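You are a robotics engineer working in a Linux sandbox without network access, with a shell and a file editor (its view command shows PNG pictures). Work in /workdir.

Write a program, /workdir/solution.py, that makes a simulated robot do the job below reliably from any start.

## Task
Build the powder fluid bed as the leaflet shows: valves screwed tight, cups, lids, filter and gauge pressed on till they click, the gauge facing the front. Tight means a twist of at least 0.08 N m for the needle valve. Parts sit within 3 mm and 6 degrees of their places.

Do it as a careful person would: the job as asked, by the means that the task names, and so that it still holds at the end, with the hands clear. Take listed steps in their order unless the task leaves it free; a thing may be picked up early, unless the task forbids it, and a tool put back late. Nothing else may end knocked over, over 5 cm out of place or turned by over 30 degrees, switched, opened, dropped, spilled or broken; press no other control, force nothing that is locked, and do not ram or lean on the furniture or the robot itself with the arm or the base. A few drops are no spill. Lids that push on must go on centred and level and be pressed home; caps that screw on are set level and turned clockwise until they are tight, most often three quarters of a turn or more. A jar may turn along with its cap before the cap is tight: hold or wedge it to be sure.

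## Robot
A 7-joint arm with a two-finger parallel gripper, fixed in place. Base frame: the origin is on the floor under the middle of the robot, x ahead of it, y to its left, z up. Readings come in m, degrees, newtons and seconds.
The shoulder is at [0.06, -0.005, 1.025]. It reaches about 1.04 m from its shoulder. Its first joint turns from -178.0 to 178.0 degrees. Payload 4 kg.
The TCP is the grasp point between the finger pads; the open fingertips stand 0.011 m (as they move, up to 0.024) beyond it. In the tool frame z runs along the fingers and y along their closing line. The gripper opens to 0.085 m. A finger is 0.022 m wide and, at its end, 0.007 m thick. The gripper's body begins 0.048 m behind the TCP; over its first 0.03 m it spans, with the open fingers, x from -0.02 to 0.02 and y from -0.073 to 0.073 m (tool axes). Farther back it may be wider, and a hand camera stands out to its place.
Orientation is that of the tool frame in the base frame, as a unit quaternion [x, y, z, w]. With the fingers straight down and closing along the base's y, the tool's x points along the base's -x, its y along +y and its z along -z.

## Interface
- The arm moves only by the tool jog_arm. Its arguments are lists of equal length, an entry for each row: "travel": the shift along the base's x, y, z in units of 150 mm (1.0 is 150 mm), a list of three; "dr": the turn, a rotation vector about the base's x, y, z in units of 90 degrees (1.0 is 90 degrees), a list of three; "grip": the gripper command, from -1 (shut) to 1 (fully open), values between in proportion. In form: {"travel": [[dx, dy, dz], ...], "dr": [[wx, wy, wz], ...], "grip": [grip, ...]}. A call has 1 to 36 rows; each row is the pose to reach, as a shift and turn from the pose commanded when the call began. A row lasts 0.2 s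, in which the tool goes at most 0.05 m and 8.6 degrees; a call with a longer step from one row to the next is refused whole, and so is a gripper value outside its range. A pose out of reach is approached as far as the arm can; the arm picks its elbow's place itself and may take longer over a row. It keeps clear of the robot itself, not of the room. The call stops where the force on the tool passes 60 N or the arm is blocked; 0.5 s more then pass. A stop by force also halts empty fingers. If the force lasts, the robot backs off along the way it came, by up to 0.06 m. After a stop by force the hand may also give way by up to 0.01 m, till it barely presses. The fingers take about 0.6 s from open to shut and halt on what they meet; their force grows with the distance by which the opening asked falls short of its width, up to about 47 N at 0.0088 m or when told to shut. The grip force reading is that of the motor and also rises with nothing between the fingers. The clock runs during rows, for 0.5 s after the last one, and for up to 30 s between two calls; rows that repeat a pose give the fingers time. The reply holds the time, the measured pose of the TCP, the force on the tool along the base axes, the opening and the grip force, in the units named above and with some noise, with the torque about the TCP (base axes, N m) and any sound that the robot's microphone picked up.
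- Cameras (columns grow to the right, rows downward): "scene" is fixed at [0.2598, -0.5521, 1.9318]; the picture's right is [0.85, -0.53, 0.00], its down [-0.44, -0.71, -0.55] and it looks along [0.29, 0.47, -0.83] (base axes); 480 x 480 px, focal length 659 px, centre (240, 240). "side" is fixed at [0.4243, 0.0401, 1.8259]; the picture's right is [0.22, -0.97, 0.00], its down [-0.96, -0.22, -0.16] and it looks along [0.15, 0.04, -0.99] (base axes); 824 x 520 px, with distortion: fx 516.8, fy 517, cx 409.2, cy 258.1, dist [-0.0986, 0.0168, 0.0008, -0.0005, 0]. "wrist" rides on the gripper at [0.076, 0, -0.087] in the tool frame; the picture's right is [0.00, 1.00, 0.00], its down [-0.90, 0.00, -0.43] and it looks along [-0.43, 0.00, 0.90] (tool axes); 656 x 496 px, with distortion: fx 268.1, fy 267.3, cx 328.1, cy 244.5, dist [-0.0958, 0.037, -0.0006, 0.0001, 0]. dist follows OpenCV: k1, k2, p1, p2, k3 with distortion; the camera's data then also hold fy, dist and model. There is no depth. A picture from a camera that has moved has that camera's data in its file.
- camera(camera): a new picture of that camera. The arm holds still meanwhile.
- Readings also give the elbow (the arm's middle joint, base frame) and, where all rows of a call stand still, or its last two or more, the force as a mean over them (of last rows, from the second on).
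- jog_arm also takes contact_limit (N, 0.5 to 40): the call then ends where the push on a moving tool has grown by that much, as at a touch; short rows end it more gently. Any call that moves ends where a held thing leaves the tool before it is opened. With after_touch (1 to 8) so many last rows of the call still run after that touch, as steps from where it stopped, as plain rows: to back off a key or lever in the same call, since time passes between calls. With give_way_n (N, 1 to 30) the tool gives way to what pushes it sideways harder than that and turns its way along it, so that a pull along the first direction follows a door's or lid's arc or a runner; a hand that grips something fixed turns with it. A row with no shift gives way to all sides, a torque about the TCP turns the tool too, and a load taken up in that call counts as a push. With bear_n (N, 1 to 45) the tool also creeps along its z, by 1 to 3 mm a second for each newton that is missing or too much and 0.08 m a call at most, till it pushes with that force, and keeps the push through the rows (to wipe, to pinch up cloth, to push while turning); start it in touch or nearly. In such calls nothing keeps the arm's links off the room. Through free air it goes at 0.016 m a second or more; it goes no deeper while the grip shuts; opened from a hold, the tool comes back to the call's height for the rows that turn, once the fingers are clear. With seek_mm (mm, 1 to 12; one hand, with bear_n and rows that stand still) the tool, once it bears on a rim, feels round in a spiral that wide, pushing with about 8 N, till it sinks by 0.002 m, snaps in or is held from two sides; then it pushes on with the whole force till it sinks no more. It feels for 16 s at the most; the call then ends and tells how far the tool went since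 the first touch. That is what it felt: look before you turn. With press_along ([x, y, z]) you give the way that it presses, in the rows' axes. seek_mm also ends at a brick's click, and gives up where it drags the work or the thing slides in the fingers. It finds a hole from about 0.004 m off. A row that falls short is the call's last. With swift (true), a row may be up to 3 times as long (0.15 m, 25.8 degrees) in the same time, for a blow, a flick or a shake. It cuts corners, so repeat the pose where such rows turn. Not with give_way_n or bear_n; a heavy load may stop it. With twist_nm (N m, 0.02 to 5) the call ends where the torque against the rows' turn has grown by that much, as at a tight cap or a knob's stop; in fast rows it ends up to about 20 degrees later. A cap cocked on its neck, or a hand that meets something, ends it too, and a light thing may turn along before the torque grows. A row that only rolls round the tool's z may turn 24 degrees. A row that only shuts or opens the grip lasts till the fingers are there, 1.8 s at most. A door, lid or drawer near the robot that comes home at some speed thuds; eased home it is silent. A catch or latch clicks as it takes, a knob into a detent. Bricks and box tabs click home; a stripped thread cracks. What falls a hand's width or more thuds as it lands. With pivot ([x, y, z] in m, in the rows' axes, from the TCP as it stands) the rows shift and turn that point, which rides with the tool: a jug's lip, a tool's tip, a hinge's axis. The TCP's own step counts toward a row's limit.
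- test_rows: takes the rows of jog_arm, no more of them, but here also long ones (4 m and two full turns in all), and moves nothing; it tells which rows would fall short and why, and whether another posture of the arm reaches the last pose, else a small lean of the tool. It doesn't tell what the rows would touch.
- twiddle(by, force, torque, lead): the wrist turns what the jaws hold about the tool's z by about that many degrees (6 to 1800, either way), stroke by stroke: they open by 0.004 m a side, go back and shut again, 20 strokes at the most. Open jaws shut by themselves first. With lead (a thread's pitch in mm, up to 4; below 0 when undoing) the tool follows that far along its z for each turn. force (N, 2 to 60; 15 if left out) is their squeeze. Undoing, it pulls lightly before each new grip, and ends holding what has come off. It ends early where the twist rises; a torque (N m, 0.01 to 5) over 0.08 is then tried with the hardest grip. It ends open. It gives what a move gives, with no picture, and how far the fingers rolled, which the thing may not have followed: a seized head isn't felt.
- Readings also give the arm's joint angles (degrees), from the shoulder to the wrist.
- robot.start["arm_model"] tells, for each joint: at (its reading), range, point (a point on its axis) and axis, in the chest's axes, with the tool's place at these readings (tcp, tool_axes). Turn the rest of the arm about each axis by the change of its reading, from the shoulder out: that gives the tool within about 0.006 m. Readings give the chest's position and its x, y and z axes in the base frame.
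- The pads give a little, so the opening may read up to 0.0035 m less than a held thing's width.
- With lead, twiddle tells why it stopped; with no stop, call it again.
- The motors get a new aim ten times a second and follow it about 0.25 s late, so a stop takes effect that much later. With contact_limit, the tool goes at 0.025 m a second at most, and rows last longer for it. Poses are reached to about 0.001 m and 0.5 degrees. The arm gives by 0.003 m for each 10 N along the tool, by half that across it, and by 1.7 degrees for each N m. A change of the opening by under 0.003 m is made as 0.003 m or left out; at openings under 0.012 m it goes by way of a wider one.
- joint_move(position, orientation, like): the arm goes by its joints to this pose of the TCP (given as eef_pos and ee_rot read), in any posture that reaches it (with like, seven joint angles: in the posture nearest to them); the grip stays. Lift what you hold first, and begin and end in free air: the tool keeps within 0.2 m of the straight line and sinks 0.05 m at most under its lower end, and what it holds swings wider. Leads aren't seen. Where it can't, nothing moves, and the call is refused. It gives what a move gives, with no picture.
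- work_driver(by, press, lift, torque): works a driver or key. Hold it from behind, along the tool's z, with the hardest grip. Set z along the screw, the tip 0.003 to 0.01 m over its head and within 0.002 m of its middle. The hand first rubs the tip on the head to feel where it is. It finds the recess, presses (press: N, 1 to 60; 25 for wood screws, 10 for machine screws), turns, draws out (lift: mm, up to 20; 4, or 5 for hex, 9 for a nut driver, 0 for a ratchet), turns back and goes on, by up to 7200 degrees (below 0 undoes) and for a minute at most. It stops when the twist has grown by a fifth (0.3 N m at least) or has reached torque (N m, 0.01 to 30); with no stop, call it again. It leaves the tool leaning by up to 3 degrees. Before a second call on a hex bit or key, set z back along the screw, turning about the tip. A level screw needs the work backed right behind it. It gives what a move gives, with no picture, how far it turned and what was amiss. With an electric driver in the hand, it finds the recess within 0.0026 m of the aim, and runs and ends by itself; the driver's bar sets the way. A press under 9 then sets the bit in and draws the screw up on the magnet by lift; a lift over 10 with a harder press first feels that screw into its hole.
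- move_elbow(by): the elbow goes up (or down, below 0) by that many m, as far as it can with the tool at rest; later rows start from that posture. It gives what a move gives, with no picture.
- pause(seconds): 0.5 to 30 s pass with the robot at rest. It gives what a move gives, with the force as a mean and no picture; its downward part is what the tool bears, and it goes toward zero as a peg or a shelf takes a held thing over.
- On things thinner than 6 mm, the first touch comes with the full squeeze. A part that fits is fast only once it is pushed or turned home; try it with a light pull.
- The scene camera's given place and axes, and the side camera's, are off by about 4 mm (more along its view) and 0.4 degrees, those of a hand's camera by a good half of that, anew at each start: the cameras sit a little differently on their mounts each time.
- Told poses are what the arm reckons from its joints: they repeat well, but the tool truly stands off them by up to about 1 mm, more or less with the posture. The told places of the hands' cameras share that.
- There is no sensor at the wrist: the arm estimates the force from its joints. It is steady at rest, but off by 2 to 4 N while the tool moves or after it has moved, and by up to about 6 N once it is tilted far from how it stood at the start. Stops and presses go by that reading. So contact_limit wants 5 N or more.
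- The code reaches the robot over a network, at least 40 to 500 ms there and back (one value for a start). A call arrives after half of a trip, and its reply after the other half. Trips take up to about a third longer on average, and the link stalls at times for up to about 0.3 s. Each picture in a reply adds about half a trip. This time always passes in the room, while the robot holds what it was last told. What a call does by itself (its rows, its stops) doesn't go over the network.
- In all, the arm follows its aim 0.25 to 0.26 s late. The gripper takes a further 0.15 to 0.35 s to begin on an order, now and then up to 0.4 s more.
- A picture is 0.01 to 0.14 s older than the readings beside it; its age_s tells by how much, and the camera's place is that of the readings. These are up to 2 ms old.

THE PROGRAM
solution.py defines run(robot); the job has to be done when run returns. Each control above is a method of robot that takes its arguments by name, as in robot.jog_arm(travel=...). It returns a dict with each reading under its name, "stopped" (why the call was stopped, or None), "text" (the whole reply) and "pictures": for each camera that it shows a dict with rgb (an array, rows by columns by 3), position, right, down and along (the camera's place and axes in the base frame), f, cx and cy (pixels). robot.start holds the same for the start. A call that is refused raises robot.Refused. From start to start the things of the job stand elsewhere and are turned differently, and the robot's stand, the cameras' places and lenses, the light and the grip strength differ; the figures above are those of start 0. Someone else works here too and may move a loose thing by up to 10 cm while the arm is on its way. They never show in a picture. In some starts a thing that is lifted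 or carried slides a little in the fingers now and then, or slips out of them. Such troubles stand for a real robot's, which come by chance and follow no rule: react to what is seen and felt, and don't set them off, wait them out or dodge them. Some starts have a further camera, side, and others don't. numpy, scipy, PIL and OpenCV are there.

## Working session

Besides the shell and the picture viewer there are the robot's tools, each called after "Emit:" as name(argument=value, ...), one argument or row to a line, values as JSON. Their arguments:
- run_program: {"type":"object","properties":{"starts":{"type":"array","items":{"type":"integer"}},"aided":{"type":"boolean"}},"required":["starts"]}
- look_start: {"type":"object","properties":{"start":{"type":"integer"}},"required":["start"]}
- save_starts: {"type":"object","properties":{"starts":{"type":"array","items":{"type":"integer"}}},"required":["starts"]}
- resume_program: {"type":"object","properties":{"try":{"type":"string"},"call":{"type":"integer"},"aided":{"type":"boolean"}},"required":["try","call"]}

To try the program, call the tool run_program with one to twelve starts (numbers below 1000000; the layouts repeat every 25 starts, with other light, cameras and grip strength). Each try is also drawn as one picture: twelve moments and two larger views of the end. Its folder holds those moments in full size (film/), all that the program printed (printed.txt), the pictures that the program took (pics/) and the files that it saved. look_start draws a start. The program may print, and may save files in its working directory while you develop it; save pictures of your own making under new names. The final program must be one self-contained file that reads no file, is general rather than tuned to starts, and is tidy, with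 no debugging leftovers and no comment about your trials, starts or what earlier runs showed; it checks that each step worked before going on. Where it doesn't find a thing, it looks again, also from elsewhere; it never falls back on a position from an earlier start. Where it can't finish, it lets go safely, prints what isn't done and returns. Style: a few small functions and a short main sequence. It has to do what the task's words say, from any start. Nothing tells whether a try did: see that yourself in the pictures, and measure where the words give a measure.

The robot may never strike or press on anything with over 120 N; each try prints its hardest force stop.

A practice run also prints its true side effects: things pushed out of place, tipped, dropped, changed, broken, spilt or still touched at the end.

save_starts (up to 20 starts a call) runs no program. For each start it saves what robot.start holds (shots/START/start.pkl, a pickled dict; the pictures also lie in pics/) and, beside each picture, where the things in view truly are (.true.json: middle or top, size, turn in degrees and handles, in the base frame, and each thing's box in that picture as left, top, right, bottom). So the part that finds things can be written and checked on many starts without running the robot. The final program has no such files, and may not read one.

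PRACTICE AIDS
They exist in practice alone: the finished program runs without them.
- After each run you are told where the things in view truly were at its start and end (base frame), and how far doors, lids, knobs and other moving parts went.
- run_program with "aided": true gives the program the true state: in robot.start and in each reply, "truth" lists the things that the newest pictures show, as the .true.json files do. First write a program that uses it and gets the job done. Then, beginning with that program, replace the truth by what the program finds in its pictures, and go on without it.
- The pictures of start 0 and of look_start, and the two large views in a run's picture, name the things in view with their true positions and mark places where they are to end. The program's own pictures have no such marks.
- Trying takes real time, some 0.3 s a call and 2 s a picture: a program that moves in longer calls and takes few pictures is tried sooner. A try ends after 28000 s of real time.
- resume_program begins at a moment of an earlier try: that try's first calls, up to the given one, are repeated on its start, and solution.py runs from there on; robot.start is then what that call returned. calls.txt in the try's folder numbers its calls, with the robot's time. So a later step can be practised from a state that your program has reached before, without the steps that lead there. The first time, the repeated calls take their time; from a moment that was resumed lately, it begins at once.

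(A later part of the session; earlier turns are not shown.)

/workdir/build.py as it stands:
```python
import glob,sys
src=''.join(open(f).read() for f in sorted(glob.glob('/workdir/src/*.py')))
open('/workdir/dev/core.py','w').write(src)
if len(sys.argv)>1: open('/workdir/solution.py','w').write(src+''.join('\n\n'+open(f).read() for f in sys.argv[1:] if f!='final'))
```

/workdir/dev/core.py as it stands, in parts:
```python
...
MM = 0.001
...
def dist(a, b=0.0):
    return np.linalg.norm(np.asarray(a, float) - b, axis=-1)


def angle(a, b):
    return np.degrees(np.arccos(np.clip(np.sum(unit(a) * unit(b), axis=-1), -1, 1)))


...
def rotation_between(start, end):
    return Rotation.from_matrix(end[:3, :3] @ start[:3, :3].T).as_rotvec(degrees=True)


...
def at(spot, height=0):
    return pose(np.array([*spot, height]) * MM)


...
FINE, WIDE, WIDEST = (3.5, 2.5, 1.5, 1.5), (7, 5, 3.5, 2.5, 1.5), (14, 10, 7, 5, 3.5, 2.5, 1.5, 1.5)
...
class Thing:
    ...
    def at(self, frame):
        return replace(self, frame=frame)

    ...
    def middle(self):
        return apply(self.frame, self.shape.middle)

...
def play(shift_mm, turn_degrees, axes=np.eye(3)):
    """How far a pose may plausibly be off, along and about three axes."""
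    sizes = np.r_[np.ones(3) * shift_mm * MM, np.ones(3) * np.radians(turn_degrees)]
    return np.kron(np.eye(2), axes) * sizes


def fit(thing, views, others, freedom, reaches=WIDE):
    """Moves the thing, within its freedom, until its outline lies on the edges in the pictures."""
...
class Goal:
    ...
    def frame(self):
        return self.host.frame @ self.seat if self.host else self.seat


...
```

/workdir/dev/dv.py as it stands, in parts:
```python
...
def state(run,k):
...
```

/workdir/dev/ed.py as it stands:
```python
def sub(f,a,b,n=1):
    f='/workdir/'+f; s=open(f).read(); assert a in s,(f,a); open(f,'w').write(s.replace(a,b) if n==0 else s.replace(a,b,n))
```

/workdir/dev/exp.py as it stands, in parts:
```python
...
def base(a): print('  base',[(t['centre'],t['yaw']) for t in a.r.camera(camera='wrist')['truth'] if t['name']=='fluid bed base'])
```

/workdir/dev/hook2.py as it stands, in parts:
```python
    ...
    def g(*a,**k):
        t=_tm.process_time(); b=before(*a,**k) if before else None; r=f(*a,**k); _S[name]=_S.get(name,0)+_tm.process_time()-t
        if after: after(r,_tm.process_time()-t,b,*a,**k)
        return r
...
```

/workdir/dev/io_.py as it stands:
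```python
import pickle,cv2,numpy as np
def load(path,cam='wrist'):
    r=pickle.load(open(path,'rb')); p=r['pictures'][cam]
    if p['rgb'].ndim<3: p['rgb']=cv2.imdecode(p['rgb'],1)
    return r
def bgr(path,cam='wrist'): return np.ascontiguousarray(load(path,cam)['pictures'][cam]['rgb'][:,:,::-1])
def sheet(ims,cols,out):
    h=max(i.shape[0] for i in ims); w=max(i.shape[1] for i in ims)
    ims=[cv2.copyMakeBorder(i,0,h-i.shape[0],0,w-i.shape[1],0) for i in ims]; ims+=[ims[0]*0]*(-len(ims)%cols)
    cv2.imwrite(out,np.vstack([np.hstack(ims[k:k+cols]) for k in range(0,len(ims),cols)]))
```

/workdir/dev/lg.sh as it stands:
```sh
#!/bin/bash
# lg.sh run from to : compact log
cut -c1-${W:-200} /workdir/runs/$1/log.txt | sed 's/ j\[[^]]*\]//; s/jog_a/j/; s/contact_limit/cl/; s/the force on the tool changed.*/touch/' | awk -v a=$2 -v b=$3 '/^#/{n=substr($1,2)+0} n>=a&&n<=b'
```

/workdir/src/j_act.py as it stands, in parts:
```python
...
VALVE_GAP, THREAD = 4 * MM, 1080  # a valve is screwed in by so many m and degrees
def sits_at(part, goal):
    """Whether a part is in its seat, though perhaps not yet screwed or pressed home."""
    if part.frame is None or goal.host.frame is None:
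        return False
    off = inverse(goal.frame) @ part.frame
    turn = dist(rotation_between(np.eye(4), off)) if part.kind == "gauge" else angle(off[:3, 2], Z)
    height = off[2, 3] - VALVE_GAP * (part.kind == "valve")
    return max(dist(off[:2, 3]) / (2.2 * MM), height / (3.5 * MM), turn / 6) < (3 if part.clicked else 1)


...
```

```bash
cd /workdir; python3 - <<'E'
import glob,pickle
for f in sorted(glob.glob('runs/020_start69/p[0-9][0-9][0-9].pkl'))[-8:]:
    print(f[-8:],[(t['centre'],t['yaw'],t['tilt']) for t in pickle.load(open(f,'rb')).get('truth') or [] if t['name'] in('air gauge','fluid bed base')])
E
dev/lg.sh 020_start69 534 557 | cut -c1-170; dev/lg.sh 020_start69 405 433 | cut -c1-170
```

```text
p090.pkl [([0.624, -0.02, 0.765], 139.0, 0), ([0.89, -0.402, 0.75], -82.0, 90)]
p091.pkl [([0.624, -0.02, 0.765], 139.0, 0), ([0.89, -0.402, 0.75], -82.0, 90)]
p092.pkl [([0.624, -0.02, 0.765], 139.0, 0), ([0.89, -0.402, 0.75], -82.0, 90)]
p093.pkl [([0.624, -0.02, 0.765], 139.0, 0), ([0.89, -0.402, 0.75], -82.0, 90)]
p094.pkl [([0.624, -0.02, 0.765], 139.0, 0), ([0.697, -0.13, 0.913], 142.0, 1)]
p095.pkl [([0.624, -0.02, 0.765], 139.0, 0), ([0.698, -0.129, 0.818], 142.0, 1)]
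p096.pkl [([0.624, -0.02, 0.765], 139.0, 0), ([0.698, -0.13, 0.8], 142.0, 0)]
p097.pkl [([0.624, -0.02, 0.765], 139.0, 0), ([0.698, -0.13, 0.8], 142.0, 0)]
#534 j9 t1086 p[863.2,-401.3,766.3] F[0.5,-0.3,-0.3] Tz0.06 w55.6 {'cl': 6} 
#535 j2 t1088 p[863.1,-401.3,766.1] F[0.5,-0.5,0.1] Tz0.06 w39.6  
TAKE True
#536 j5 t1090 p[862.7,-401.0,786.4] F[-0.1,0.4,-1.4] Tz-0.08 w39.6  
#537 j24 t1096 p[722.0,-188.7,938.0] F[0.0,-1.8,-1.3] Tz-0.18 w39.6  
#538 j5 t1098 p[694.0,-146.4,939.7] F[0.8,-0.3,-0.1] Tz-0.26 w39.6  
#539 pic 94
  hold gauge shift(tool) [1.0, -0.1, 0.2] rot [-0.3, 1.1, 0.3] [0.82, 0.96, 0.99] err[0.3, -1.0, 0.6] tilt 1/1
   track leaflet [897.1, 28.8, 873.0] moved 3.4 agr [0.66, 0.69, 0.43] 
  look True 1.0s base [623.9, -21.1, 803.5] err[-0.1, -1.2, 0.4] tilt 0/0
#540 j3 t1100 p[694.4,-147.1,844.7] F[2.5,-1.2,0.7] Tz-0.02 w39.6  
#541 pic 95
  hold gauge shift(tool) [0.5, 0.7, 0.9] rot [-0.1, 0.1, 0.0] [0.87, 0.97, 0.98] err[-0.4, -1.5, 0.4] tilt 0/1
  look True 0.9s base [623.5, -21.2, 803.7] err[-0.4, -1.2, 0.6] tilt 0/0
#542 j1 t1102 p[694.3,-147.6,842.5] F[1.5,-1.9,1.0] Tz-0.1 w39.6  
#543 j5 t1104 p[694.4,-147.4,826.0] F[-0.6,-2.0,5.2] Tz-0.18 w39.6 {'cl': 6} 
#544 j10 t1107 p[694.4,-147.6,825.8] F[-2.1,-1.9,10.2] Tz-0.15 w39.6 {'bear_n': 10, 'give_way_n': 3} 
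LOWER gauge True gap [0.1, 0.3, 0.6] lean 53 roll 109
#545 j2 t1109 p[694.2,-147.5,826.0] F[0.7,-2.2,0.3] Tz-0.26 w56.4  
#546 j6 t1111 p[686.9,-175.3,840.0] F[1.4,-0.3,1.1] Tz-0.2 w56.4  
#547 pic 96
  look True 0.4s gauge [697.5, -132.0, 800.2] err[-0.5, -2.0, 0.2] tilt 0/0
SITS True gauge [-0.3, 0.6, 1.3] 0
SITS True gauge [-0.3, 0.6, 1.3] 0
#548 j2 t1112 p[686.1,-174.5,919.5] F[0.4,-1.4,0.6] Tz-0.31 w56.4  
#549 j2 t1114 p[686.2,-174.6,919.5] F[0.0,-1.3,0.9] Tz-0.38 w0.0  
#550 j24 t1120 p[698.4,-130.9,881.0] F[0.4,0.5,1.0] Tz-0.05 w0.0  
#551 pic 97
  look True 0.6s base [623.4, -21.0, 803.6] err[-0.6, -1.0, 0.5] tilt 0/0
#552 j1 t1122 p[697.9,-131.3,863.3] F[0.6,-0.4,0.3] Tz-0.15 w0.0  
#553 j4 t1123 p[698.4,-131.3,856.8] F[0.0,-0.4,0.4] Tz-0.09 w0.0 {'cl': 6} ['stopped in row 4: touch
#554 j10 t1126 p[698.3,-131.1,855.2] F[-1.6,0.1,20.9] Tz-0.06 w0.0 {'bear_n': 22, 'give_way_n': 3} ['heard: snap']
#555 j6 t1128 p[695.2,-130.3,873.1] F[1.4,-1.0,-1.6] Tz-0.03 w1.9  
PRESS_HOME True
ATTACH gauge
#556 j11 t1131 p[519.6,0.4,1049.8] F[1.2,-0.9,0.5] Tz-0.01 w1.9  
#557 joint0 t1132 p[519.9,-0.0,1050.0] F[1.5,-1.4,-1.7] Tz-0.1 w1.9  
CPU 170 {'search': 73, 'sits_at': 0, 'next_move': 11, 'track': 30, 'look': 57, 'take': 23, 'measure_hold': 6, 'lower': 0, 'stroke_for': 0, 'screw_tight': 3, 'attach': 1, 
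#405 j9 t851 p[654.9,233.1,781.7] F[-0.1,0.3,-2.8] Tz0.38 w64.3 {'cl': 6} 
#406 j2 t853 p[654.7,233.4,782.1] F[0.0,0.1,-2.7] Tz0.39 w48.4  
TAKE True
#407 j5 t855 p[654.8,233.4,802.4] F[-1.8,0.2,-2.6] Tz0.38 w48.4  
#408 j24 t860 p[644.2,-85.6,923.8] F[-1.2,-0.9,1.8] Tz-0.33 w48.4  
#409 j1 t861 p[644.1,-85.6,923.9] F[-1.4,-1.2,2.1] Tz-0.36 w48.4  
#410 pic 62
  hold purple cup shift(tool) [0.1, 0.3, 1.2] rot [0.0, 0.7, -0.0] [0.9, 0.96, 1.0] err[0.0, -0.3, -0.7] tilt 1/1
   track leaflet [895.7, 28.6, 873.0] moved 2.6 agr [0.94, 0.71, 0.54] 
  look True 0.8s base [623.4, -21.5, 793.5] err[-0.6, -1.5, 0.5] tilt 0/0
#411 j2 t863 p[644.6,-86.5,860.8] F[0.6,-2.2,1.3] Tz-0.08 w48.4  
#412 pic 63
  hold purple cup shift(tool) [-0.1, 0.3, 0.0] rot [-0.1, 0.2, 0.1] [0.92, 0.96, 0.99] err[0.3, 0.4, -0.6] tilt 0/2
  look True 0.7s base [623.5, -21.4, 793.7] err[-0.6, -1.4, 0.7] tilt 0/0
#413 j1 t865 p[645.4,-87.2,857.6] F[0.3,-2.6,1.3] Tz-0.13 w48.4  
#414 j6 t867 p[645.4,-86.8,838.1] F[-1.6,-1.6,2.3] Tz-0.31 w48.4 {'cl': 6} ['stopped in row 6: touch
#415 j10 t870 p[645.4,-86.4,837.4] F[-3.3,-1.5,9.5] Tz-0.29 w48.4 {'bear_n': 10, 'give_way_n': 3} 
LOWER purple cup True gap [0.4, 0.6, 0.4] lean 38 roll 74
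#416 j2 t872 p[645.2,-86.5,838.0] F[-1.7,-1.6,1.2] Tz-0.39 w64.3  
#417 j6 t874 p[641.5,-108.4,859.9] F[-0.4,-0.4,0.3] Tz-0.45 w64.3  
#418 pic 64
  look True 0.8s purple cup [645.6, -79.5, 812.2] err[-0.4, -1.5, 0.2] tilt 0/0
SITS True purple cup [0.4, -0.4, 1.6] 0
SITS True purple cup [0.4, -0.4, 1.6] 0
#419 j1 t876 p[641.6,-107.9,885.3] F[-1.1,-1.6,1.7] Tz-0.34 w64.3  
#420 j2 t877 p[641.6,-107.7,885.1] F[-0.9,-1.3,2.3] Tz-0.32 w64.3  
#421 j16 t881 p[646.2,-78.8,882.3] F[-0.3,-0.5,1.5] Tz0.08 w64.3  
#422 pic 65
  look True 1.1s purple cup [645.6, -79.3, 812.1] err[-0.4, -1.3, 0.1] tilt 0/0
#423 j1 t884 p[645.5,-79.8,874.1] F[-0.1,-0.9,0.9] Tz0.07 w64.3  
#424 pic 66
  look True 1.0s purple cup [645.6, -79.3, 812.1] err[-0.4, -1.3, 0.1] tilt 0/0
#425 j1 t886 p[645.5,-79.9,874.3] F[-0.9,-0.5,0.9] Tz0.02 w64.3  
#426 j9 t888 p[645.2,-79.3,839.8] F[2.1,-1.4,1.2] Tz0.09 w64.3 {'cl': 6} 
#427 j2 t890 p[645.2,-79.4,839.9] F[2.0,-1.3,1.4] Tz0.09 w48.4  
TAKE True
#428 j10 t893 p[646.1,-78.9,839.4] F[-0.6,-0.5,21.6] Tz0.11 w48.4 {'bear_n': 22, 'give_way_n': 3} 
#429 j10 t896 p[645.5,-78.9,838.3] F[0.3,-0.9,30.1] Tz0.11 w48.4 {'bear_n': 30, 'give_way_n': 3} ['heard: snap']
#430 j2 t898 p[645.5,-78.9,838.3] F[2.3,-1.0,0.4] Tz0.12 w65.3  
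#431 j5 t900 p[639.0,-77.9,851.6] F[0.0,-0.4,-1.6] Tz-0.11 w65.3  
#432 pic 67
  look True 0.9s purple cup [645.4, -79.5, 810.5] err[-0.6, -0.5, 0.5] tilt 0/0
SITS True purple cup [0.6, -0.2, -0.1] 0
SITS True purple cup [0.6, -0.2, -0.1] 0
PUSH_HOME True
ATTACH purple cup
PLAN 0.8s cost 0.0 green lid [631.5, -257.0, 764.9] pitch 0 w17 open 33 holdcost 0.0 -> base [517.0, 31.0, 841.0] tilt 0
#433 j1 t903 p[639.6,-78.1,880.8] F[-0.2,-0.8,-0.6] Tz0.03 w65.3  
```

```bash
cd /workdir/dev; cat > t_gturn.py <<'E'
from dv import *
import re
for d in sorted(sum([glob.glob(f'/workdir/runs/{r}*') for r in sys.argv[1:]],[])):
    run=d.split('/')[-1]; L=open(d+'/log.txt').read().splitlines(); k=0; out=[]
    for l in L:
        m=re.match(r'#\d+ pic (\d+)',l)
        if m: k=int(m[1])
        if l.startswith('  hold gauge') or re.match(r'  look \w+ \S+ gauge',l):
            v,sc=state(run,k); g=[t for t in sc.things if t.name=='gauge'][0]; T=[t for t in v.truth or [] if t['name']=='air gauge']
            if not T or g.frame is None or angle(g.frame[:3,2],Z)>10 or dist(g.middle[:2],sc.base.middle[:2])>.17: continue
            yaw=lambda f:np.degrees(np.arctan2(f[1,0],f[0,0])); e=lambda f:round((yaw(f)-T[0]['yaw']+180)%360-180,1)
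            if l.startswith('  hold'):
                t=g.at(g.frame); fr=play((1,.4,1),(.4,1,.4),v.tool[:3,:3]); fr=np.hstack([fr[:,:5],fr[:,5:]]); 
                t2=g.at(g.frame); fit(t2,[v],(),play((1,.4,1),(2,1,2),v.tool[:3,:3]),FINE)
                out.append(f'H{sc.hold.width*1000:.0f}:{e(g.frame)}/{e(t2.frame)}')
            else: out.append(f'L:{e(g.frame)}')
    print(run,*out)
E
python3 t_gturn.py 015 016 020
```

```text
015_start53 H20:-0.2/0.9 H20:-0.1/0.3 L:-0.3
015_start55 H20:-0.3/-0.6 H20:-0.5/-0.5 L:-0.3
015_start58 H20:0.0/-0.8 H20:-0.6/0.2 L:0.4
015_start59 H20:0.5/0.3 H20:0.4/0.2 L:1.4
015_start60 H20:-0.9/-2.0 H20:-1.3/-1.9 H20:-0.9/-0.4 L:-0.1
015_start61
016_start62 H40:-1.0/-1.1 H40:0.2/0.6 L:-0.8
016_start63 H39:-0.8/-0.8 H39:0.9/0.7 L:-0.4
016_start64 H20:-0.1/1.8 H20:0.8/1.5 L:-0.4
016_start65 H39:0.5/1.1 H39:-0.2/0.2 L:0.7
016_start66 H20:0.4/0.3 H20:-0.3/-0.6 L:0.6
016_start67 H20:0.4/0.6 H20:0.3/-0.2 L:-2.3
020_start69 H40:-1.8/-1.9 H40:-2.6/-2.3 L:0.1
020_start70 H40:-0.1/1.3 H40:0.5/0.7 L:-0.0
020_start71 H20:0.5/0.6 H20:-0.1/-0.1 L:0.2
020_start72 H20:-0.8/-0.8 H20:-0.1/-0.1 L:-0.5
020_start73 H40:-1.1/-1.6 H40:0.1/0.6 L:0.4
020_start74 H40:-0.7/-0.5 H40:-1.0/-1.1 L:-0.0
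```

```bash
cd /workdir; python3 - <<'E'
import sys; sys.path.insert(0,'dev')
from ed import sub
sub('src/j_act.py','''    turn = dist(rotation_between(np.eye(4), off)) if part.kind == "gauge" else angle(off[:3, 2], Z)
    height = off[2, 3] - VALVE_GAP * (part.kind == "valve")
    return max(dist(off[:2, 3]) / (2.2 * MM), height / (3.5 * MM), turn / 6) < (3 if part.clicked else 1)
''','''    height, facing = off[2, 3] - VALVE_GAP * (part.kind == "valve"), angle(off[:3, 0], X) * (part.kind == "gauge")
    errors = dist(off[:2, 3]) / (2.2 * MM), height / (3.5 * MM), angle(off[:3, 2], Z) / 7, facing / 4
    return max(errors) < (3 if part.clicked else 1)
''')
E
python3 build.py dev/hook.py dev/hook2.py
```

```text
(no output)
```

Emit:
run_program(
  starts=[75,76,77,79,81,82,93],
  aided=true,
)

```text
start 75: the program ran to its end; ended at 1180 s after 608 calls; force stops 0; side effects: none; picture: runs/021_start75/film.png
truly, at the start (base frame, m): fluid bed base middle [0.671, 0.112, 0.765], turned -144.0 degrees; porous disc middle [0.574, 0.482, 0.763], turned 27.0 degrees; porous disc middle [0.604, 0.423, 0.763], turned 27.0 degrees; porous disc middle [0.633, 0.364, 0.763], turned 27.0 degrees; powder cup middle [0.752, 0.43, 0.788], turned -63.0 degrees; cup lid middle [0.673, -0.188, 0.765], turned -78.0 degrees; needle valve middle [0.592, -0.144, 0.772], turned -78.0 degrees; powder cup middle [0.699, 0.537, 0.788], turned -63.0 degrees; cup lid middle [0.704, -0.252, 0.765], turned -164.0 degrees; needle valve middle [0.604, -0.203, 0.772], turned -78.0 degrees; powder cup middle [0.672, 0.457, 0.788], turned -63.0 degrees; cup lid middle [0.659, -0.124, 0.765], turned -78.0 degrees; needle valve middle [0.617, -0.262, 0.772],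 turned -78.0 degrees; air gauge middle [0.758, -0.216, 0.787], turned -78.0 degrees; air filter middle [0.717, -0.153, 0.766], turned -168.0 degrees
truly, at the end (base frame, m): fluid bed base middle [0.672, 0.111, 0.765], turned -144.0 degrees; porous disc middle [0.596, 0.018, 0.791], turned -5.0 degrees; porous disc middle [0.665, 0.068, 0.791], turned 12.0 degrees; porous disc middle [0.734, 0.118, 0.791], turned 3.0 degrees; powder cup middle [0.734, 0.119, 0.81], turned -79.0 degrees; cup lid middle [0.734, 0.119, 0.853], turned -41.0 degrees; needle valve middle [0.693, 0.175, 0.783], turned -43.0 degrees; powder cup middle [0.665, 0.069, 0.81], turned -110.0 degrees; cup lid middle [0.665, 0.069, 0.853], turned -130.0 degrees; needle valve middle [0.555, 0.076, 0.783], turned -50.0 degrees; powder cup middle [0.596, 0.019, 0.81], turned -103.0 degrees; cup lid middle [0.596, 0.019, 0.853], turned -65.0 degrees; needle valve middle [0.624, 0.126, 0.783], turned -42.0 degrees; air gauge middle [0.796, 0.157, 0.799], turned -143.0 degrees; air filter middle [0.755, 0.214, 0.8], turned 147.0 degrees; valve and lid board middle [0.671, -0.189, 0.753], turned -78.0 degrees
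Trying again: the arm was stopped on its way.
The fluid bed is built.
cpu 178 calls 608 t 1180.1

start 76: the program ran to its end; ended at 1058 s after 548 calls; force stops 0; side effects: none; picture: runs/021_start76/film.png
truly, at the start (base frame, m): fluid bed base middle [0.696, -0.05, 0.765], turned -95.0 degrees; porous disc middle [0.527, 0.303, 0.763], turned 16.0 degrees; porous disc middle [0.545, 0.24, 0.763], turned 16.0 degrees; porous disc middle [0.563, 0.177, 0.763], turned 16.0 degrees; powder cup middle [0.692, 0.22, 0.788], turned -74.0 degrees; cup lid middle [0.599, -0.39, 0.765], turned -87.0 degrees; needle valve middle [0.527, -0.334, 0.772], turned -87.0 degrees; powder cup middle [0.659, 0.335, 0.788], turned -74.0 degrees; cup lid middle [0.602, -0.456, 0.765], turned -87.0 degrees; needle valve middle [0.529, -0.394, 0.772], turned -87.0 degrees; powder cup middle [0.598, 0.279, 0.777], turned -178.0 degrees; cup lid middle [0.596, -0.324, 0.765], turned -87.0 degrees; needle valve middle [0.532, -0.454, 0.772], turned -87.0 degrees; air gauge middle [0.679, -0.431, 0.787], turned -87.0 degrees; air filter middle [0.675, -0.342, 0.788], turned -87.0 degrees; valve and lid board middle [0.597, -0.39, 0.753], turned -87.0 degrees
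truly, at the end (base frame, m): fluid bed base middle [0.696, -0.05, 0.765], turned -95.0 degrees; porous disc middle [0.716, -0.167, 0.791], turned -22.0 degrees; porous disc middle [0.73, 0.003, 0.791], turned -5.0 degrees; porous disc middle [0.723, -0.082, 0.791], turned -13.0 degrees; powder cup middle [0.73, 0.002, 0.81], turned -103.0 degrees; cup lid middle [0.73, 0.002, 0.853], turned -49.0 degrees; needle valve middle [0.653, -0.077, 0.783], turned -73.0 degrees; powder cup middle [0.723, -0.083, 0.81], turned -110.0 degrees; cup lid middle [0.723, -0.083, 0.853], turned -62.0 degrees; needle valve middle [0.661, 0.008, 0.783], turned -57.0 degrees; powder cup middle [0.716, -0.167, 0.81], turned -133.0 degrees; cup lid middle [0.716, -0.167, 0.853], turned -70.0 degrees; needle valve middle [0.646, -0.161, 0.783], turned -41.0 degrees; air gauge middle [0.742, 0.074, 0.799], turned -97.0 degrees; air filter middle [0.672, 0.08, 0.8], turned -49.0 degrees; cup and disc board middle [0.61, 0.259, 0.749], turned -74.0 degrees
The fluid bed is built.
cpu 181 calls 548 t 1057.9

start 77: the program ran to its end; ended at 1444 s after 617 calls; force stops 0; side effects: none; picture: runs/021_start77/film.png
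truly, at the start (base frame, m): fluid bed base middle [0.632, -0.028, 0.765], turned -1.0 degrees; porous disc middle [0.594, 0.283, 0.763], turned -9.0 degrees; porous disc middle [0.584, 0.218, 0.763], turned -9.0 degrees; porous disc middle [0.574, 0.152, 0.763], turned -9.0 degrees; powder cup middle [0.709, 0.138, 0.788], turned -99.0 degrees; cup lid middle [0.65, -0.363, 0.765], turned -85.0 degrees; needle valve middle [0.549, -0.308, 0.767], turned -127.0 degrees; powder cup middle [0.727, 0.256, 0.788], turned -99.0 degrees; cup lid middle [0.655, -0.429, 0.765], turned -85.0 degrees; needle valve middle [0.58, -0.369, 0.772], turned -85.0 degrees; powder cup middle [0.659, 0.206, 0.788], turned -99.0 degrees; cup lid middle [0.644, -0.297, 0.765], turned -85.0 degrees; needle valve middle [0.585, -0.429, 0.772], turned -85.0 degrees; air gauge middle [0.712, -0.402, 0.784], turned -111.0 degrees; air filter middle [0.724, -0.312, 0.788], turned -85.0 degrees; valve and lid board middle [0.648, -0.363, 0.753], turned -85.0 degrees
truly, at the end (base frame, m): fluid bed base middle [0.631, -0.029, 0.765], turned -2.0 degrees; porous disc middle [0.747, -0.002, 0.791], turned -38.0 degrees; porous disc middle [0.662, 0.0, 0.791], turned -37.0 degrees; porous disc middle [0.577, 0.002, 0.791], turned -27.0 degrees; powder cup middle [0.577, 0.002, 0.81], turned -115.0 degrees; cup lid middle [0.577, 0.002, 0.853], turned -46.0 degrees; needle valve middle [0.66, -0.07, 0.783], turned -126.0 degrees; powder cup middle [0.662, 0.0, 0.81], turned -120.0 degrees; cup lid middle [0.662, 0.0, 0.853], turned -48.0 degrees; needle valve middle [0.575, -0.068, 0.783], turned -56.0 degrees; powder cup middle [0.747, -0.002, 0.81], turned -115.0 degrees; cup lid middle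 [0.747, -0.002, 0.853], turned -65.0 degrees; needle valve middle [0.745, -0.072, 0.783], turned -124.0 degrees; air gauge middle [0.504, 0.009, 0.799], turned -2.0 degrees; air filter middle [0.502, -0.061, 0.8], turned -53.0 degrees; cup and disc board middle [0.651, 0.207, 0.749], turned -99.0 degrees
Trying again: the arm was stopped on its way.
Trying again: the arm was stopped on its way.
The fluid bed is built.
cpu 207 calls 617 t 1443.8

start 79: the program ran to its end; ended at 1014 s after 547 calls; force stops 0; side effects: none; picture: runs/021_start79/film.png
truly, at the start (base frame, m): fluid bed base middle [0.62, 0.042, 0.765], turned -39.0 degrees; porous disc middle [0.565, 0.43, 0.763], turned 4.0 degrees; porous disc middle [0.569, 0.364, 0.763], turned 4.0 degrees; porous disc middle [0.573, 0.298, 0.763], turned 4.0 degrees; powder cup middle [0.708, 0.312, 0.788], turned -86.0 degrees; cup lid middle [0.645, -0.259, 0.765], turned -104.0 degrees; needle valve middle [0.592, -0.184, 0.772], turned -104.0 degrees; powder cup middle [0.701, 0.432, 0.788], turned -86.0 degrees; cup lid middle [0.629, -0.323, 0.765], turned -104.0 degrees; needle valve middle [0.577, -0.242, 0.772], turned -104.0 degrees; powder cup middle [0.645, 0.369, 0.788], turned -86.0 degrees; cup lid middle [0.661, -0.195, 0.765], turned -104.0 degrees; needle valve middle [0.563, -0.3, 0.772], turned -104.0 degrees; air gauge middle [0.796, -0.261, 0.75], turned 87.0 degrees; air filter middle [0.732, -0.234, 0.788], turned -104.0 degrees
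truly, at the end (base frame, m): fluid bed base middle [0.62, 0.041, 0.765], turned -39.0 degrees; porous disc middle [0.728, -0.008, 0.791], turned -24.0 degrees; porous disc middle [0.597, 0.099, 0.791], turned -31.0 degrees; porous disc middle [0.662, 0.045, 0.791], turned -15.0 degrees; powder cup middle [0.596, 0.099, 0.81], turned -102.0 degrees; cup lid middle [0.596, 0.099, 0.853], turned -73.0 degrees; needle valve middle [0.685, -0.063, 0.783], turned -84.0 degrees; powder cup middle [0.663, 0.045, 0.81], turned -126.0 degrees; cup lid middle [0.663, 0.045, 0.853], turned -69.0 degrees; needle valve middle [0.618, -0.009, 0.783], turned -87.0 degrees; powder cup middle [0.729, -0.008, 0.81], turned -123.0 degrees; cup lid middle [0.729, -0.008, 0.853], turned -76.0 degrees; needle valve middle [0.552, 0.044, 0.783], turned -76.0 degrees; air gauge middle [0.543, 0.148, 0.799], turned -40.0 degrees; air filter middle [0.499, 0.094, 0.8], turned -69.0 degrees; valve and lid board middle [0.643, -0.258, 0.753], turned -104.0 degrees
The fluid bed is built.
cpu 174 calls 547 t 1014.2

start 81: the program ran to its end; ended at 1139 s after 547 calls; force stops 0; side effects: none; picture: runs/021_start81/film.png
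truly, at the start (base frame, m): fluid bed base middle [0.576, 0.034, 0.765], turned -165.0 degrees; porous disc middle [0.515, 0.331, 0.763], turned 7.0 degrees; porous disc middle [0.523, 0.265, 0.763], turned 7.0 degrees; porous disc middle [0.532, 0.2, 0.763], turned 7.0 degrees; powder cup middle [0.666, 0.223, 0.788], turned -83.0 degrees; cup lid middle [0.578, -0.296, 0.765], turned -80.0 degrees; needle valve middle [0.499, -0.249, 0.772], turned -80.0 degrees; powder cup middle [0.651, 0.342, 0.788], turned -83.0 degrees; cup lid middle [0.589, -0.362, 0.765], turned -80.0 degrees; needle valve middle [0.48, -0.316, 0.765], turned -17.0 degrees; powder cup middle [0.599, 0.275, 0.788], turned -83.0 degrees; cup lid middle [0.566, -0.231, 0.765], turned -81.0 degrees; needle valve middle [0.519, -0.367, 0.772], turned -80.0 degrees; air gauge middle [0.662, -0.328, 0.787], turned -80.0 degrees; air filter middle [0.606, -0.223, 0.766], turned 177.0 degrees
truly, at the end (base frame, m): fluid bed base middle [0.577, 0.035, 0.765], turned -165.0 degrees; porous disc middle [0.637, 0.02, 0.791], turned -35.0 degrees; porous disc middle [0.556, -0.002, 0.791], turned -21.0 degrees; porous disc middle [0.474, -0.025, 0.791], turned -2.0 degrees; powder cup middle [0.638, 0.02, 0.81], turned -98.0 degrees; cup lid middle [0.638, 0.02, 0.853], turned -66.0 degrees; needle valve middle [0.537, 0.065, 0.783], turned -41.0 degrees; powder cup middle [0.556, -0.002, 0.81], turned -108.0 degrees; cup lid middle [0.556, -0.002, 0.853], turned -49.0 degrees; needle valve middle [0.455, 0.043, 0.783], turned -28.0 degrees; powder cup middle [0.474, -0.025, 0.81], turned -113.0 degrees; cup lid middle [0.474, -0.025, 0.853], turned -60.0 degrees; needle valve middle [0.619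, 0.088, 0.783], turned -7.0 degrees; air gauge middle [0.71, 0.035, 0.799], turned -165.0 degrees; air filter middle [0.691, 0.102, 0.8], turned -164.0 degrees; cup and disc board middle [0.591, 0.274, 0.749], turned -83.0 degrees
The fluid bed is built.
cpu 188 calls 547 t 1139.2

start 82: the program ran to its end; ended at 1095 s after 566 calls; force stops 0; side effects: none; picture: runs/021_start82/film.png
truly, at the start (base frame, m): fluid bed base middle [0.709, 0.054, 0.765], turned -87.0 degrees; porous disc middle [0.623, 0.422, 0.763], turned 0.0 degrees; porous disc middle [0.624, 0.356, 0.763], turned 0.0 degrees; porous disc middle [0.624, 0.29, 0.763], turned 0.0 degrees; powder cup middle [0.771, 0.31, 0.777], turned -95.0 degrees; cup lid middle [0.657, -0.267, 0.765], turned -89.0 degrees; needle valve middle [0.586, -0.209, 0.772], turned -89.0 degrees; powder cup middle [0.76, 0.417, 0.788], turned -90.0 degrees; cup lid middle [0.658, -0.333, 0.765], turned -89.0 degrees; needle valve middle [0.587, -0.269, 0.772], turned -89.0 degrees; powder cup middle [0.7, 0.357, 0.788], turned -90.0 degrees; cup lid middle [0.649, -0.183, 0.765], turned -21.0 degrees; needle valve middle [0.588, -0.329, 0.772], turned -89.0 degrees; air gauge middle [0.735, -0.311, 0.787], turned -89.0 degrees; air filter middle [0.734, -0.221, 0.788], turned -89.0 degrees
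truly, at the end (base frame, m): fluid bed base middle [0.709, 0.052, 0.765], turned -86.0 degrees; porous disc middle [0.746, -0.06, 0.791], turned -45.0 degrees; porous disc middle [0.741, 0.025, 0.791], turned -29.0 degrees; porous disc middle [0.736, 0.11, 0.791], turned -31.0 degrees; powder cup middle [0.736, 0.109, 0.81], turned -92.0 degrees; cup lid middle [0.736, 0.109, 0.853], turned -64.0 degrees; needle valve middle [0.666, 0.105, 0.783], turned -52.0 degrees; powder cup middle [0.741, 0.024, 0.81], turned -113.0 degrees; cup lid middle [0.741, 0.024, 0.853], turned -57.0 degrees; needle valve middle [0.677, -0.065, 0.783], turned -67.0 degrees; powder cup middle [0.746, -0.06, 0.81], turned -127.0 degrees; cup lid middle [0.746, -0.06, 0.853], turned -20.0 degrees; needle valve middle [0.671, 0.02, 0.783], turned -49.0 degrees; air gauge middle [0.736, 0.182, 0.799], turned -85.0 degrees; air filter middle [0.666, 0.178, 0.8], turned -55.0 degrees; valve and lid board middle [0.654, -0.267, 0.753], turned -89.0 degrees
The fluid bed is built.
cpu 182 calls 566 t 1094.5

start 93: the program ran to its end; ended at 1048 s after 509 calls; force stops 0; side effects: none; picture: runs/021_start93/film.png
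truly, at the start (base frame, m): fluid bed base middle [0.579, 0.094, 0.765], turned 161.0 degrees; porous disc middle [0.466, 0.439, 0.763], turned 2.0 degrees; porous disc middle [0.467, 0.373, 0.763], turned 2.0 degrees; porous disc middle [0.469, 0.307, 0.763], turned 2.0 degrees; powder cup middle [0.605, 0.316, 0.788], turned -88.0 degrees; cup lid middle [0.562, -0.28, 0.765], turned -126.0 degrees; needle valve middle [0.541, -0.19, 0.772], turned -126.0 degrees; powder cup middle [0.602, 0.436, 0.788], turned -88.0 degrees; cup lid middle [0.523, -0.333, 0.765], turned -126.0 degrees; needle valve middle [0.506, -0.238, 0.772], turned -126.0 degrees; powder cup middle [0.543, 0.375, 0.788], turned -88.0 degrees; cup lid middle [0.601, -0.226, 0.765], turned -126.0 degrees; needle valve middle [0.47, -0.287, 0.772], turned -126.0 degrees; air gauge middle [0.599, -0.362, 0.787], turned -126.0 degrees; air filter middle [0.652, -0.289, 0.788], turned -126.0 degrees; cup and disc board middle [0.535, 0.374, 0.749], turned -88.0 degrees
truly, at the end (base frame, m): fluid bed base middle [0.58, 0.095, 0.765], turned 161.0 degrees; porous disc middle [0.461, 0.104, 0.791], turned -37.0 degrees; porous disc middle [0.622, 0.049, 0.791], turned -25.0 degrees; porous disc middle [0.542, 0.076, 0.791], turned -32.0 degrees; powder cup middle [0.622, 0.049, 0.81], turned -103.0 degrees; cup lid middle [0.622, 0.049, 0.853], turned -95.0 degrees; needle valve middle [0.645, 0.115, 0.783], turned -95.0 degrees; powder cup middle [0.542, 0.076, 0.81], turned -113.0 degrees; cup lid middle [0.542, 0.076, 0.853], turned -86.0 degrees; needle valve middle [0.484, 0.17, 0.783], turned -69.0 degrees; powder cup middle [0.461, 0.104, 0.81], turned -110.0 degrees; cup lid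 middle [0.461, 0.104, 0.853], turned -96.0 degrees; needle valve middle [0.564, 0.142, 0.783], turned -66.0 degrees; air gauge middle [0.689, 0.02, 0.799], turned 161.0 degrees; air filter middle [0.712, 0.086, 0.8], turned -94.0 degrees; valve and lid board middle [0.561, -0.278, 0.753], turned -126.0 degrees
The fluid bed is built.
cpu 168 calls 509 t 1048.0
```

```bash
cd /workdir; python3 dev/dig.py 021 | cut -c1-200
```

```text
== 021_start75
 #357 j18 p[657.5,380.9,903.7] F[2.1,-0.9,0.5]  w0.0   ['stopped in row 5: the held thing left the tool
357 RECOVER Mishap('the arm was stopped on its way')
368 SEARCH 1s mount [-1.   1.3 -3.3]
380 hold green cup shift(tool) [-4.2,0.4,10.7] rot [0.2,-0.0,0.1] [0.71,0.5,0.92] err[0.6,0.1,3.7] tilt 0/0
424 PUSH_HOME True
428 look True 0.4s orange cup [699.0,535.7,784.5] err[0.0,-1.3,-3.5] tilt 0/0
458 PUSH_HOME True
518 PLAN 2.9s cost 9.1 gauge [759.2,-216.6,787.3] pitch 60 w39 open 55 holdcost 4.4 -> base [797.0,157.0,766.0] tilt 0
 #537 j10 p[786.4,172.1,822.6] F[0.9,0.8,1.6]  w39.6  {'bear_n': 12,'seek_mm': 4} ['the tool went since the first touch: [-0.0003,0.0003,-0.0098]','stopped in row 10: it sank and bears again,
551 PLAN 1.9s cost 14.4 filter [715.3,-153.8,766.4] pitch 90 w67 open 83 holdcost 5.2 -> None [526.0,289.0,754.0] tilt 90
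570 track filter [549.9,265.2,754.6] moved inf agr [0.28,0.66,1.0]
570 look False 0.2s filter NONE
576 SEARCH 1s mount [-1.   1.3 -3.3]
== 021_start76
425 PUSH_HOME True
529 hold gauge shift(tool) [-1.5,0.1,2.8] rot [0.0,2.8,-0.1] [0.86,0.99,0.92] err[-2.9,-4.0,-4.8] tilt 2/2
 #533 j10 p[737.6,82.9,825.3] F[-1.6,-0.9,1.9]  w39.2  {'bear_n': 12,'seek_mm': 4} ['the tool went since the first touch: [-0.0034,-0.0016,-0.011]','stopped in row 10: it sank and bears again
537 look True 0.9s gauge [740.9,71.9,798.1] err[-1.1,-3.1,-1.9] tilt 0/0
== 021_start77
28 valve NONE
48 SEARCH 5s mount [-1.4  0.5 -1. ]
 #147 j16 p[649.9,-103.5,885.2] F[0.3,0.8,-2.9]  w0.0   ['heard: thud','stopped in row 14: the held thing left the tool
147 RECOVER Mishap('the arm was stopped on its way')
158 SEARCH 5s mount [-1.4  0.5 -1. ]
158 valve [713.6,-119.6,749.6] [0.88,0.85,1.0] err[-1.4,-1.6,-0.4] tilt 70/64
164 look True 1.0s valve [546.3,-310.4,763.5] err[-2.7,-2.4,-3.5] tilt 97/98
177 track valve [711.9,-122.4,751.3] moved inf agr [0.46,0.79,1.0]
184 SEARCH 5s mount [-1.4  0.5 -1. ]
252 PLAN 0.7s cost inf
260 DRAG None
266 SEARCH 5s mount [-1.4  0.5 -1. ]
266 PLAN 1.2s cost 14.1 valve [688.8,-123.7,751.9] pitch 90 w34 open 50 holdcost 5.2 -> None [520.0,-153.0,753.0] tilt 90
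 #278 j17 p[539.7,-164.2,871.0] F[1.0,1.9,0.9]  w22.8   ['heard: thud','stopped in row 15: the held thing left the tool
278 RECOVER Mishap('the arm was stopped on its way')
289 SEARCH 4s mount [-1.4  0.5 -1. ]
303 hold valve shift(tool) [1.0,-0.5,-0.9] rot [-0.0,-0.0,-0.1] [1.0,0.98,0.96] err[-2.6,-3.6,-2.0] tilt 0/3
308 look True 0.4s valve [743.2,-74.3,785.5] err[-2.8,-3.3,-1.5] tilt 0/0
== 021_start79
496 PLAN 3.7s cost 28.9 gauge [795.8,-260.1,749.2] pitch 112 w39 open 55 holdcost 6.9 -> None [497.0,-42.0,750.0] tilt 90
515 PLAN 0.8s cost 11.9 gauge [519.8,-65.0,751.4] pitch 47 w39 open 55 holdcost 5.5 -> base [543.0,148.0,766.0] tilt 0
== 021_start81
202 PLAN 2.1s cost 16.9 valve [479.3,-316.1,764.6] pitch 98 w14 open 30 holdcost 5.1 -> None [627.0,-110.0,753.0] tilt 90
241 look True 0.4s valve [453.7,46.6,786.6] err[-2.3,3.6,-0.4] tilt 0/0
241 SITS False valve [-0.1,-3.1,3.7] 0
 #531 j10 p[680.9,108.5,821.6] F[0.6,-0.2,2.1]  w27.3  {'bear_n': 12,'seek_mm': 4} ['the tool went since the first touch: [0.0013,-0.0008,-0.0106]','stopped in row 10: it sank and bears again
== 021_start82
347 look True 1.0s disc [747.2,-59.5,794.3] err[1.2,0.5,3.3] tilt 0/0
401 PUSH_HOME True
416 hold purple cup shift(tool) [-0.2,0.0,0.3] rot [-0.1,-0.0,0.0] [0.81,0.94,0.98] err[0.8,3.1,-0.5] tilt 0/2
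435 PUSH_HOME True
461 track purple lid [656.3,-266.4,765.9] moved inf agr [0.12,0.01,0.98]
461 look False 0.4s purple lid NONE
467 SEARCH 1s mount [-0.1  2.1 -0.4]
== 021_start93
478 hold filter shift(tool) [-4.7,0.7,5.8] rot [0.0,-1.6,0.0] [0.76,0.89,0.89] err[-2.6,-1.3,-5.7] tilt 2/0
480 hold filter shift(tool) [1.0,0.4,-0.3] rot [0.3,6.4,0.0] [0.75,0.83,0.91] err[-1.4,-1.4,-4.4] tilt 6/1
498 hold gauge shift(tool) [-0.4,-0.3,2.9] rot [-0.1,0.1,-0.2] [0.5,0.68,0.9] err[-0.5,0.8,23.7] tilt 0/2
500 hold gauge shift(tool) [-4.2,0.3,8.1] rot [-0.1,-9.1,0.1] [0.64,0.92,0.87] err[-5.2,1.4,14.9] tilt 9/1
 #504 j10 p[684.8,21.3,851.1] F[0.1,0.9,1.0]  w20.0  {'bear_n': 12,'seek_mm': 4} ['the tool went since the first touch: [-0.0006,0.0001,-0.0001]','stopped in row 10: it sank and bears again,o
```

```bash
cd /workdir; dev/lg.sh 021_start93 488 509 | cut -c1-230; dev/lg.sh 021_start77 296 318 | cut -c1-190
```

```text
#488 j2 t1005 p[705.4,84.8,905.1] F[0.3,0.2,-1.4] Tz-0.01 w35.6  
#489 j18 t1010 p[599.4,-362.6,905.7] F[0.6,0.0,-1.1] Tz0.05 w35.6  
#490 pic 81
  look True 0.5s gauge [598.4, -363.0, 786.3] err[-0.6, -1.0, -0.7] tilt 0/0
#491 j2 t1012 p[598.7,-362.9,847.4] F[0.1,-0.7,0.5] Tz-0.01 w36.0  
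#492 pic 82
  look True 0.6s gauge [598.9, -362.9, 787.3] err[-0.1, -0.9, 0.3] tilt 0/0
#493 j1 t1013 p[599.2,-361.9,849.2] F[-0.2,-0.2,0.0] Tz0.0 w36.0  
#494 j9 t1016 p[598.6,-362.8,813.6] F[0.5,0.6,0.9] Tz0.12 w35.6 {'cl': 6} 
#495 j2 t1018 p[598.8,-362.8,814.1] F[0.7,0.6,1.4] Tz0.12 w20.0  
TAKE True
#496 j5 t1019 p[598.7,-362.9,834.4] F[0.6,-0.6,-0.8] Tz-0.01 w20.0  
#497 j20 t1024 p[689.9,20.4,942.4] F[0.7,-0.2,-0.2] Tz-0.03 w20.0  
#498 pic 83
  hold gauge shift(tool) [-0.4, -0.3, 2.9] rot [-0.1, 0.1, -0.2] [0.5, 0.68, 0.9] err[-0.5, 0.8, 23.7] tilt 0/2
   track rack board [561.5, -279.1, 753.7] moved 0.9 agr [0.77, 0.36, 0.68] 
  look True 1.3s base [580.3, 94.6, 803.5] err[0.3, -0.4, 0.4] tilt 0/0
#499 j3 t1027 p[689.1,19.9,851.7] F[-5.0,2.0,5.8] Tz0.06 w20.0  ['heard: snap']
#500 pic 84
  hold gauge shift(tool) [-4.2, 0.3, 8.1] rot [-0.1, -9.1, 0.1] [0.64, 0.92, 0.87] err[-5.2, 1.4, 14.9] tilt 9/1
  look True 1.3s base [579.9, 95.3, 803.9] err[-0.1, 0.3, 0.8] tilt 0/0
#501 j2 t1030 p[685.6,21.0,851.3] F[-5.6,2.5,3.0] Tz-0.05 w20.0  
#502 j5 t1031 p[685.5,21.0,851.3] F[-0.2,0.9,0.9] Tz-0.08 w20.0 {'cl': 6} ['stopped in row 3: touch
#503 j10 t1034 p[685.5,21.0,851.3] F[-2.8,0.7,7.4] Tz-0.09 w20.0 {'bear_n': 8, 'give_way_n': 3} 
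#504 j10 t1040 p[684.8,21.3,851.1] F[0.1,0.9,1.0] Tz-0.02 w20.0 {'bear_n': 12, 'seek_mm': 4} ['the tool went since the first touch: [-0.0006, 0.0001, -0.0001]', 'stopped in 
LOWER gauge True gap [-2.6, 1.5, 13.8] lean 9 roll 23
#505 j2 t1041 p[684.7,21.3,851.1] F[-0.1,0.9,0.3] Tz-0.01 w36.0  
#506 j6 t1043 p[679.8,23.1,885.6] F[-0.1,0.0,-0.5] Tz-0.05 w36.0  
#507 pic 85
  look True 0.6s gauge [689.4, 19.8, 798.0] err[0.4, -0.2, -1.0] tilt 0/0
SITS True gauge [-0.4, -0.4, -1.3] 0
SITS True gauge [-0.4, -0.4, -1.3] 0
ATTACH gauge
#508 j10 t1047 p[520.0,-0.1,1049.8] F[0.2,0.9,-0.3] Tz-0.18 w36.0  
#509 joint0 t1048 p[520.1,-0.1,1049.4] F[0.2,0.8,-0.4] Tz-0.18 w36.0  
CPU 168 {'search': 66, 'sits_at': 0, 'next_move': 10, 'track': 28, 'look': 62, 'take': 22, 'measure_hold': 13, 'lower': 0, 'stroke_for': 0, 'screw_tight': 3, 'attach': 1} rss 388
#296 j1 t755 p[609.8,-131.8,808.6] F[-1.0,1.8,-2.0] Tz-0.07 w31.6  
#297 j9 t758 p[601.6,-128.0,774.1] F[-1.0,0.4,-0.5] Tz-0.19 w31.6 {'cl': 6} 
#298 j2 t760 p[601.7,-128.0,774.6] F[-1.3,0.7,0.2] Tz-0.18 w26.0  
TAKE True
#299 j5 t762 p[602.2,-128.4,794.7] F[-2.0,0.5,-0.6] Tz-0.29 w26.0  
#300 j18 t767 p[725.8,-70.8,879.0] F[1.9,3.0,0.6] Tz-0.39 w26.0  
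#301 pic 54
  hold valve shift(tool) [-0.7, 0.6, 0.7] rot [0.0, 0.2, 0.0] [0.99, 0.98, 0.94] err[-2.1, -2.6, -2.3] tilt 0/3
   track leaflet [891.1, -140.8, 873.0] moved 4.3 agr [0.57, 0.73, 0.56] err[-34.7, -5.2, -0.0] tilt 65/0
  look True 0.4s base [628.9, -31.0, 769.7] err[-3.1, -3.0, -0.3] tilt 0/0
#302 j2 t770 p[725.5,-74.1,824.0] F[2.8,2.6,-0.8] Tz-0.41 w26.0  
#303 pic 55
  hold valve shift(tool) [1.0, -0.5, -0.9] rot [-0.0, -0.0, -0.1] [1.0, 0.98, 0.96] err[-2.6, -3.6, -2.0] tilt 0/3
  look True 0.4s base [629.1, -31.0, 768.7] err[-2.9, -3.0, -1.3] tilt 0/0
#304 j1 t773 p[725.8,-72.8,818.7] F[2.9,2.7,-1.2] Tz-0.35 w26.0  
#305 j5 t775 p[725.6,-73.2,806.0] F[2.4,2.7,0.2] Tz-0.36 w26.0 {'cl': 6} ['stopped in row 5: touch
LOWER valve True gap [0.4, 0.2, 4.3] lean 60 roll -8
#306 j2 t777 p[725.6,-73.2,806.0] F[2.0,3.0,-0.4] Tz-0.37 w42.4  
#307 j6 t779 p[694.8,-72.3,823.2] F[3.5,3.3,-0.6] Tz-0.67 w42.4  
#308 pic 56
  look True 0.4s valve [743.2, -74.3, 785.5] err[-2.8, -3.3, -1.5] tilt 0/0
SITS True valve [0.1, -0.4, 3.9] 0
#309 j12 t784 p[519.2,0.1,1050.2] F[0.7,0.0,0.5] Tz-0.03 w42.4  
#310 joint0 t786 p[520.4,0.3,1049.9] F[-0.4,0.6,0.0] Tz-0.13 w42.4  
SITS True valve [0.1, -0.4, 3.9] 0
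STROKE 0.1s pitch 0 sweep 280
#311 j1 t787 p[520.4,0.1,1049.9] F[-0.5,0.6,0.0] Tz-0.14 w42.4  
#312 j2 t789 p[519.8,0.3,1050.6] F[-0.4,-0.6,-0.7] Tz-0.17 w37.2  
#313 j24 t795 p[743.3,-73.6,863.4] F[0.5,1.1,-1.1] Tz-0.02 w37.2  
#314 j1 t796 p[742.9,-74.6,849.9] F[-0.2,1.6,-0.3] Tz-0.06 w37.2  
#315 pic 57
   track filter [718.8, -314.8, 788.7] moved 3.6 agr [0.94, 0.87, 0.79] err[-2.0, -1.3, -0.1] tilt 0/0
  look True 0.6s base [629.6, -30.0, 770.3] err[-1.4, -2.0, 0.3] tilt 0/0
#316 j1 t798 p[743.5,-71.9,851.1] F[-0.9,0.8,0.2] Tz-0.07 w37.2  
#317 j9 t801 p[743.8,-72.5,816.0] F[-0.7,0.6,-0.3] Tz0.1 w37.2 {'cl': 6} 
#318 j1 t802 p[743.9,-72.4,816.5] F[0.0,0.4,-0.3] Tz0.02 w37.2  
```

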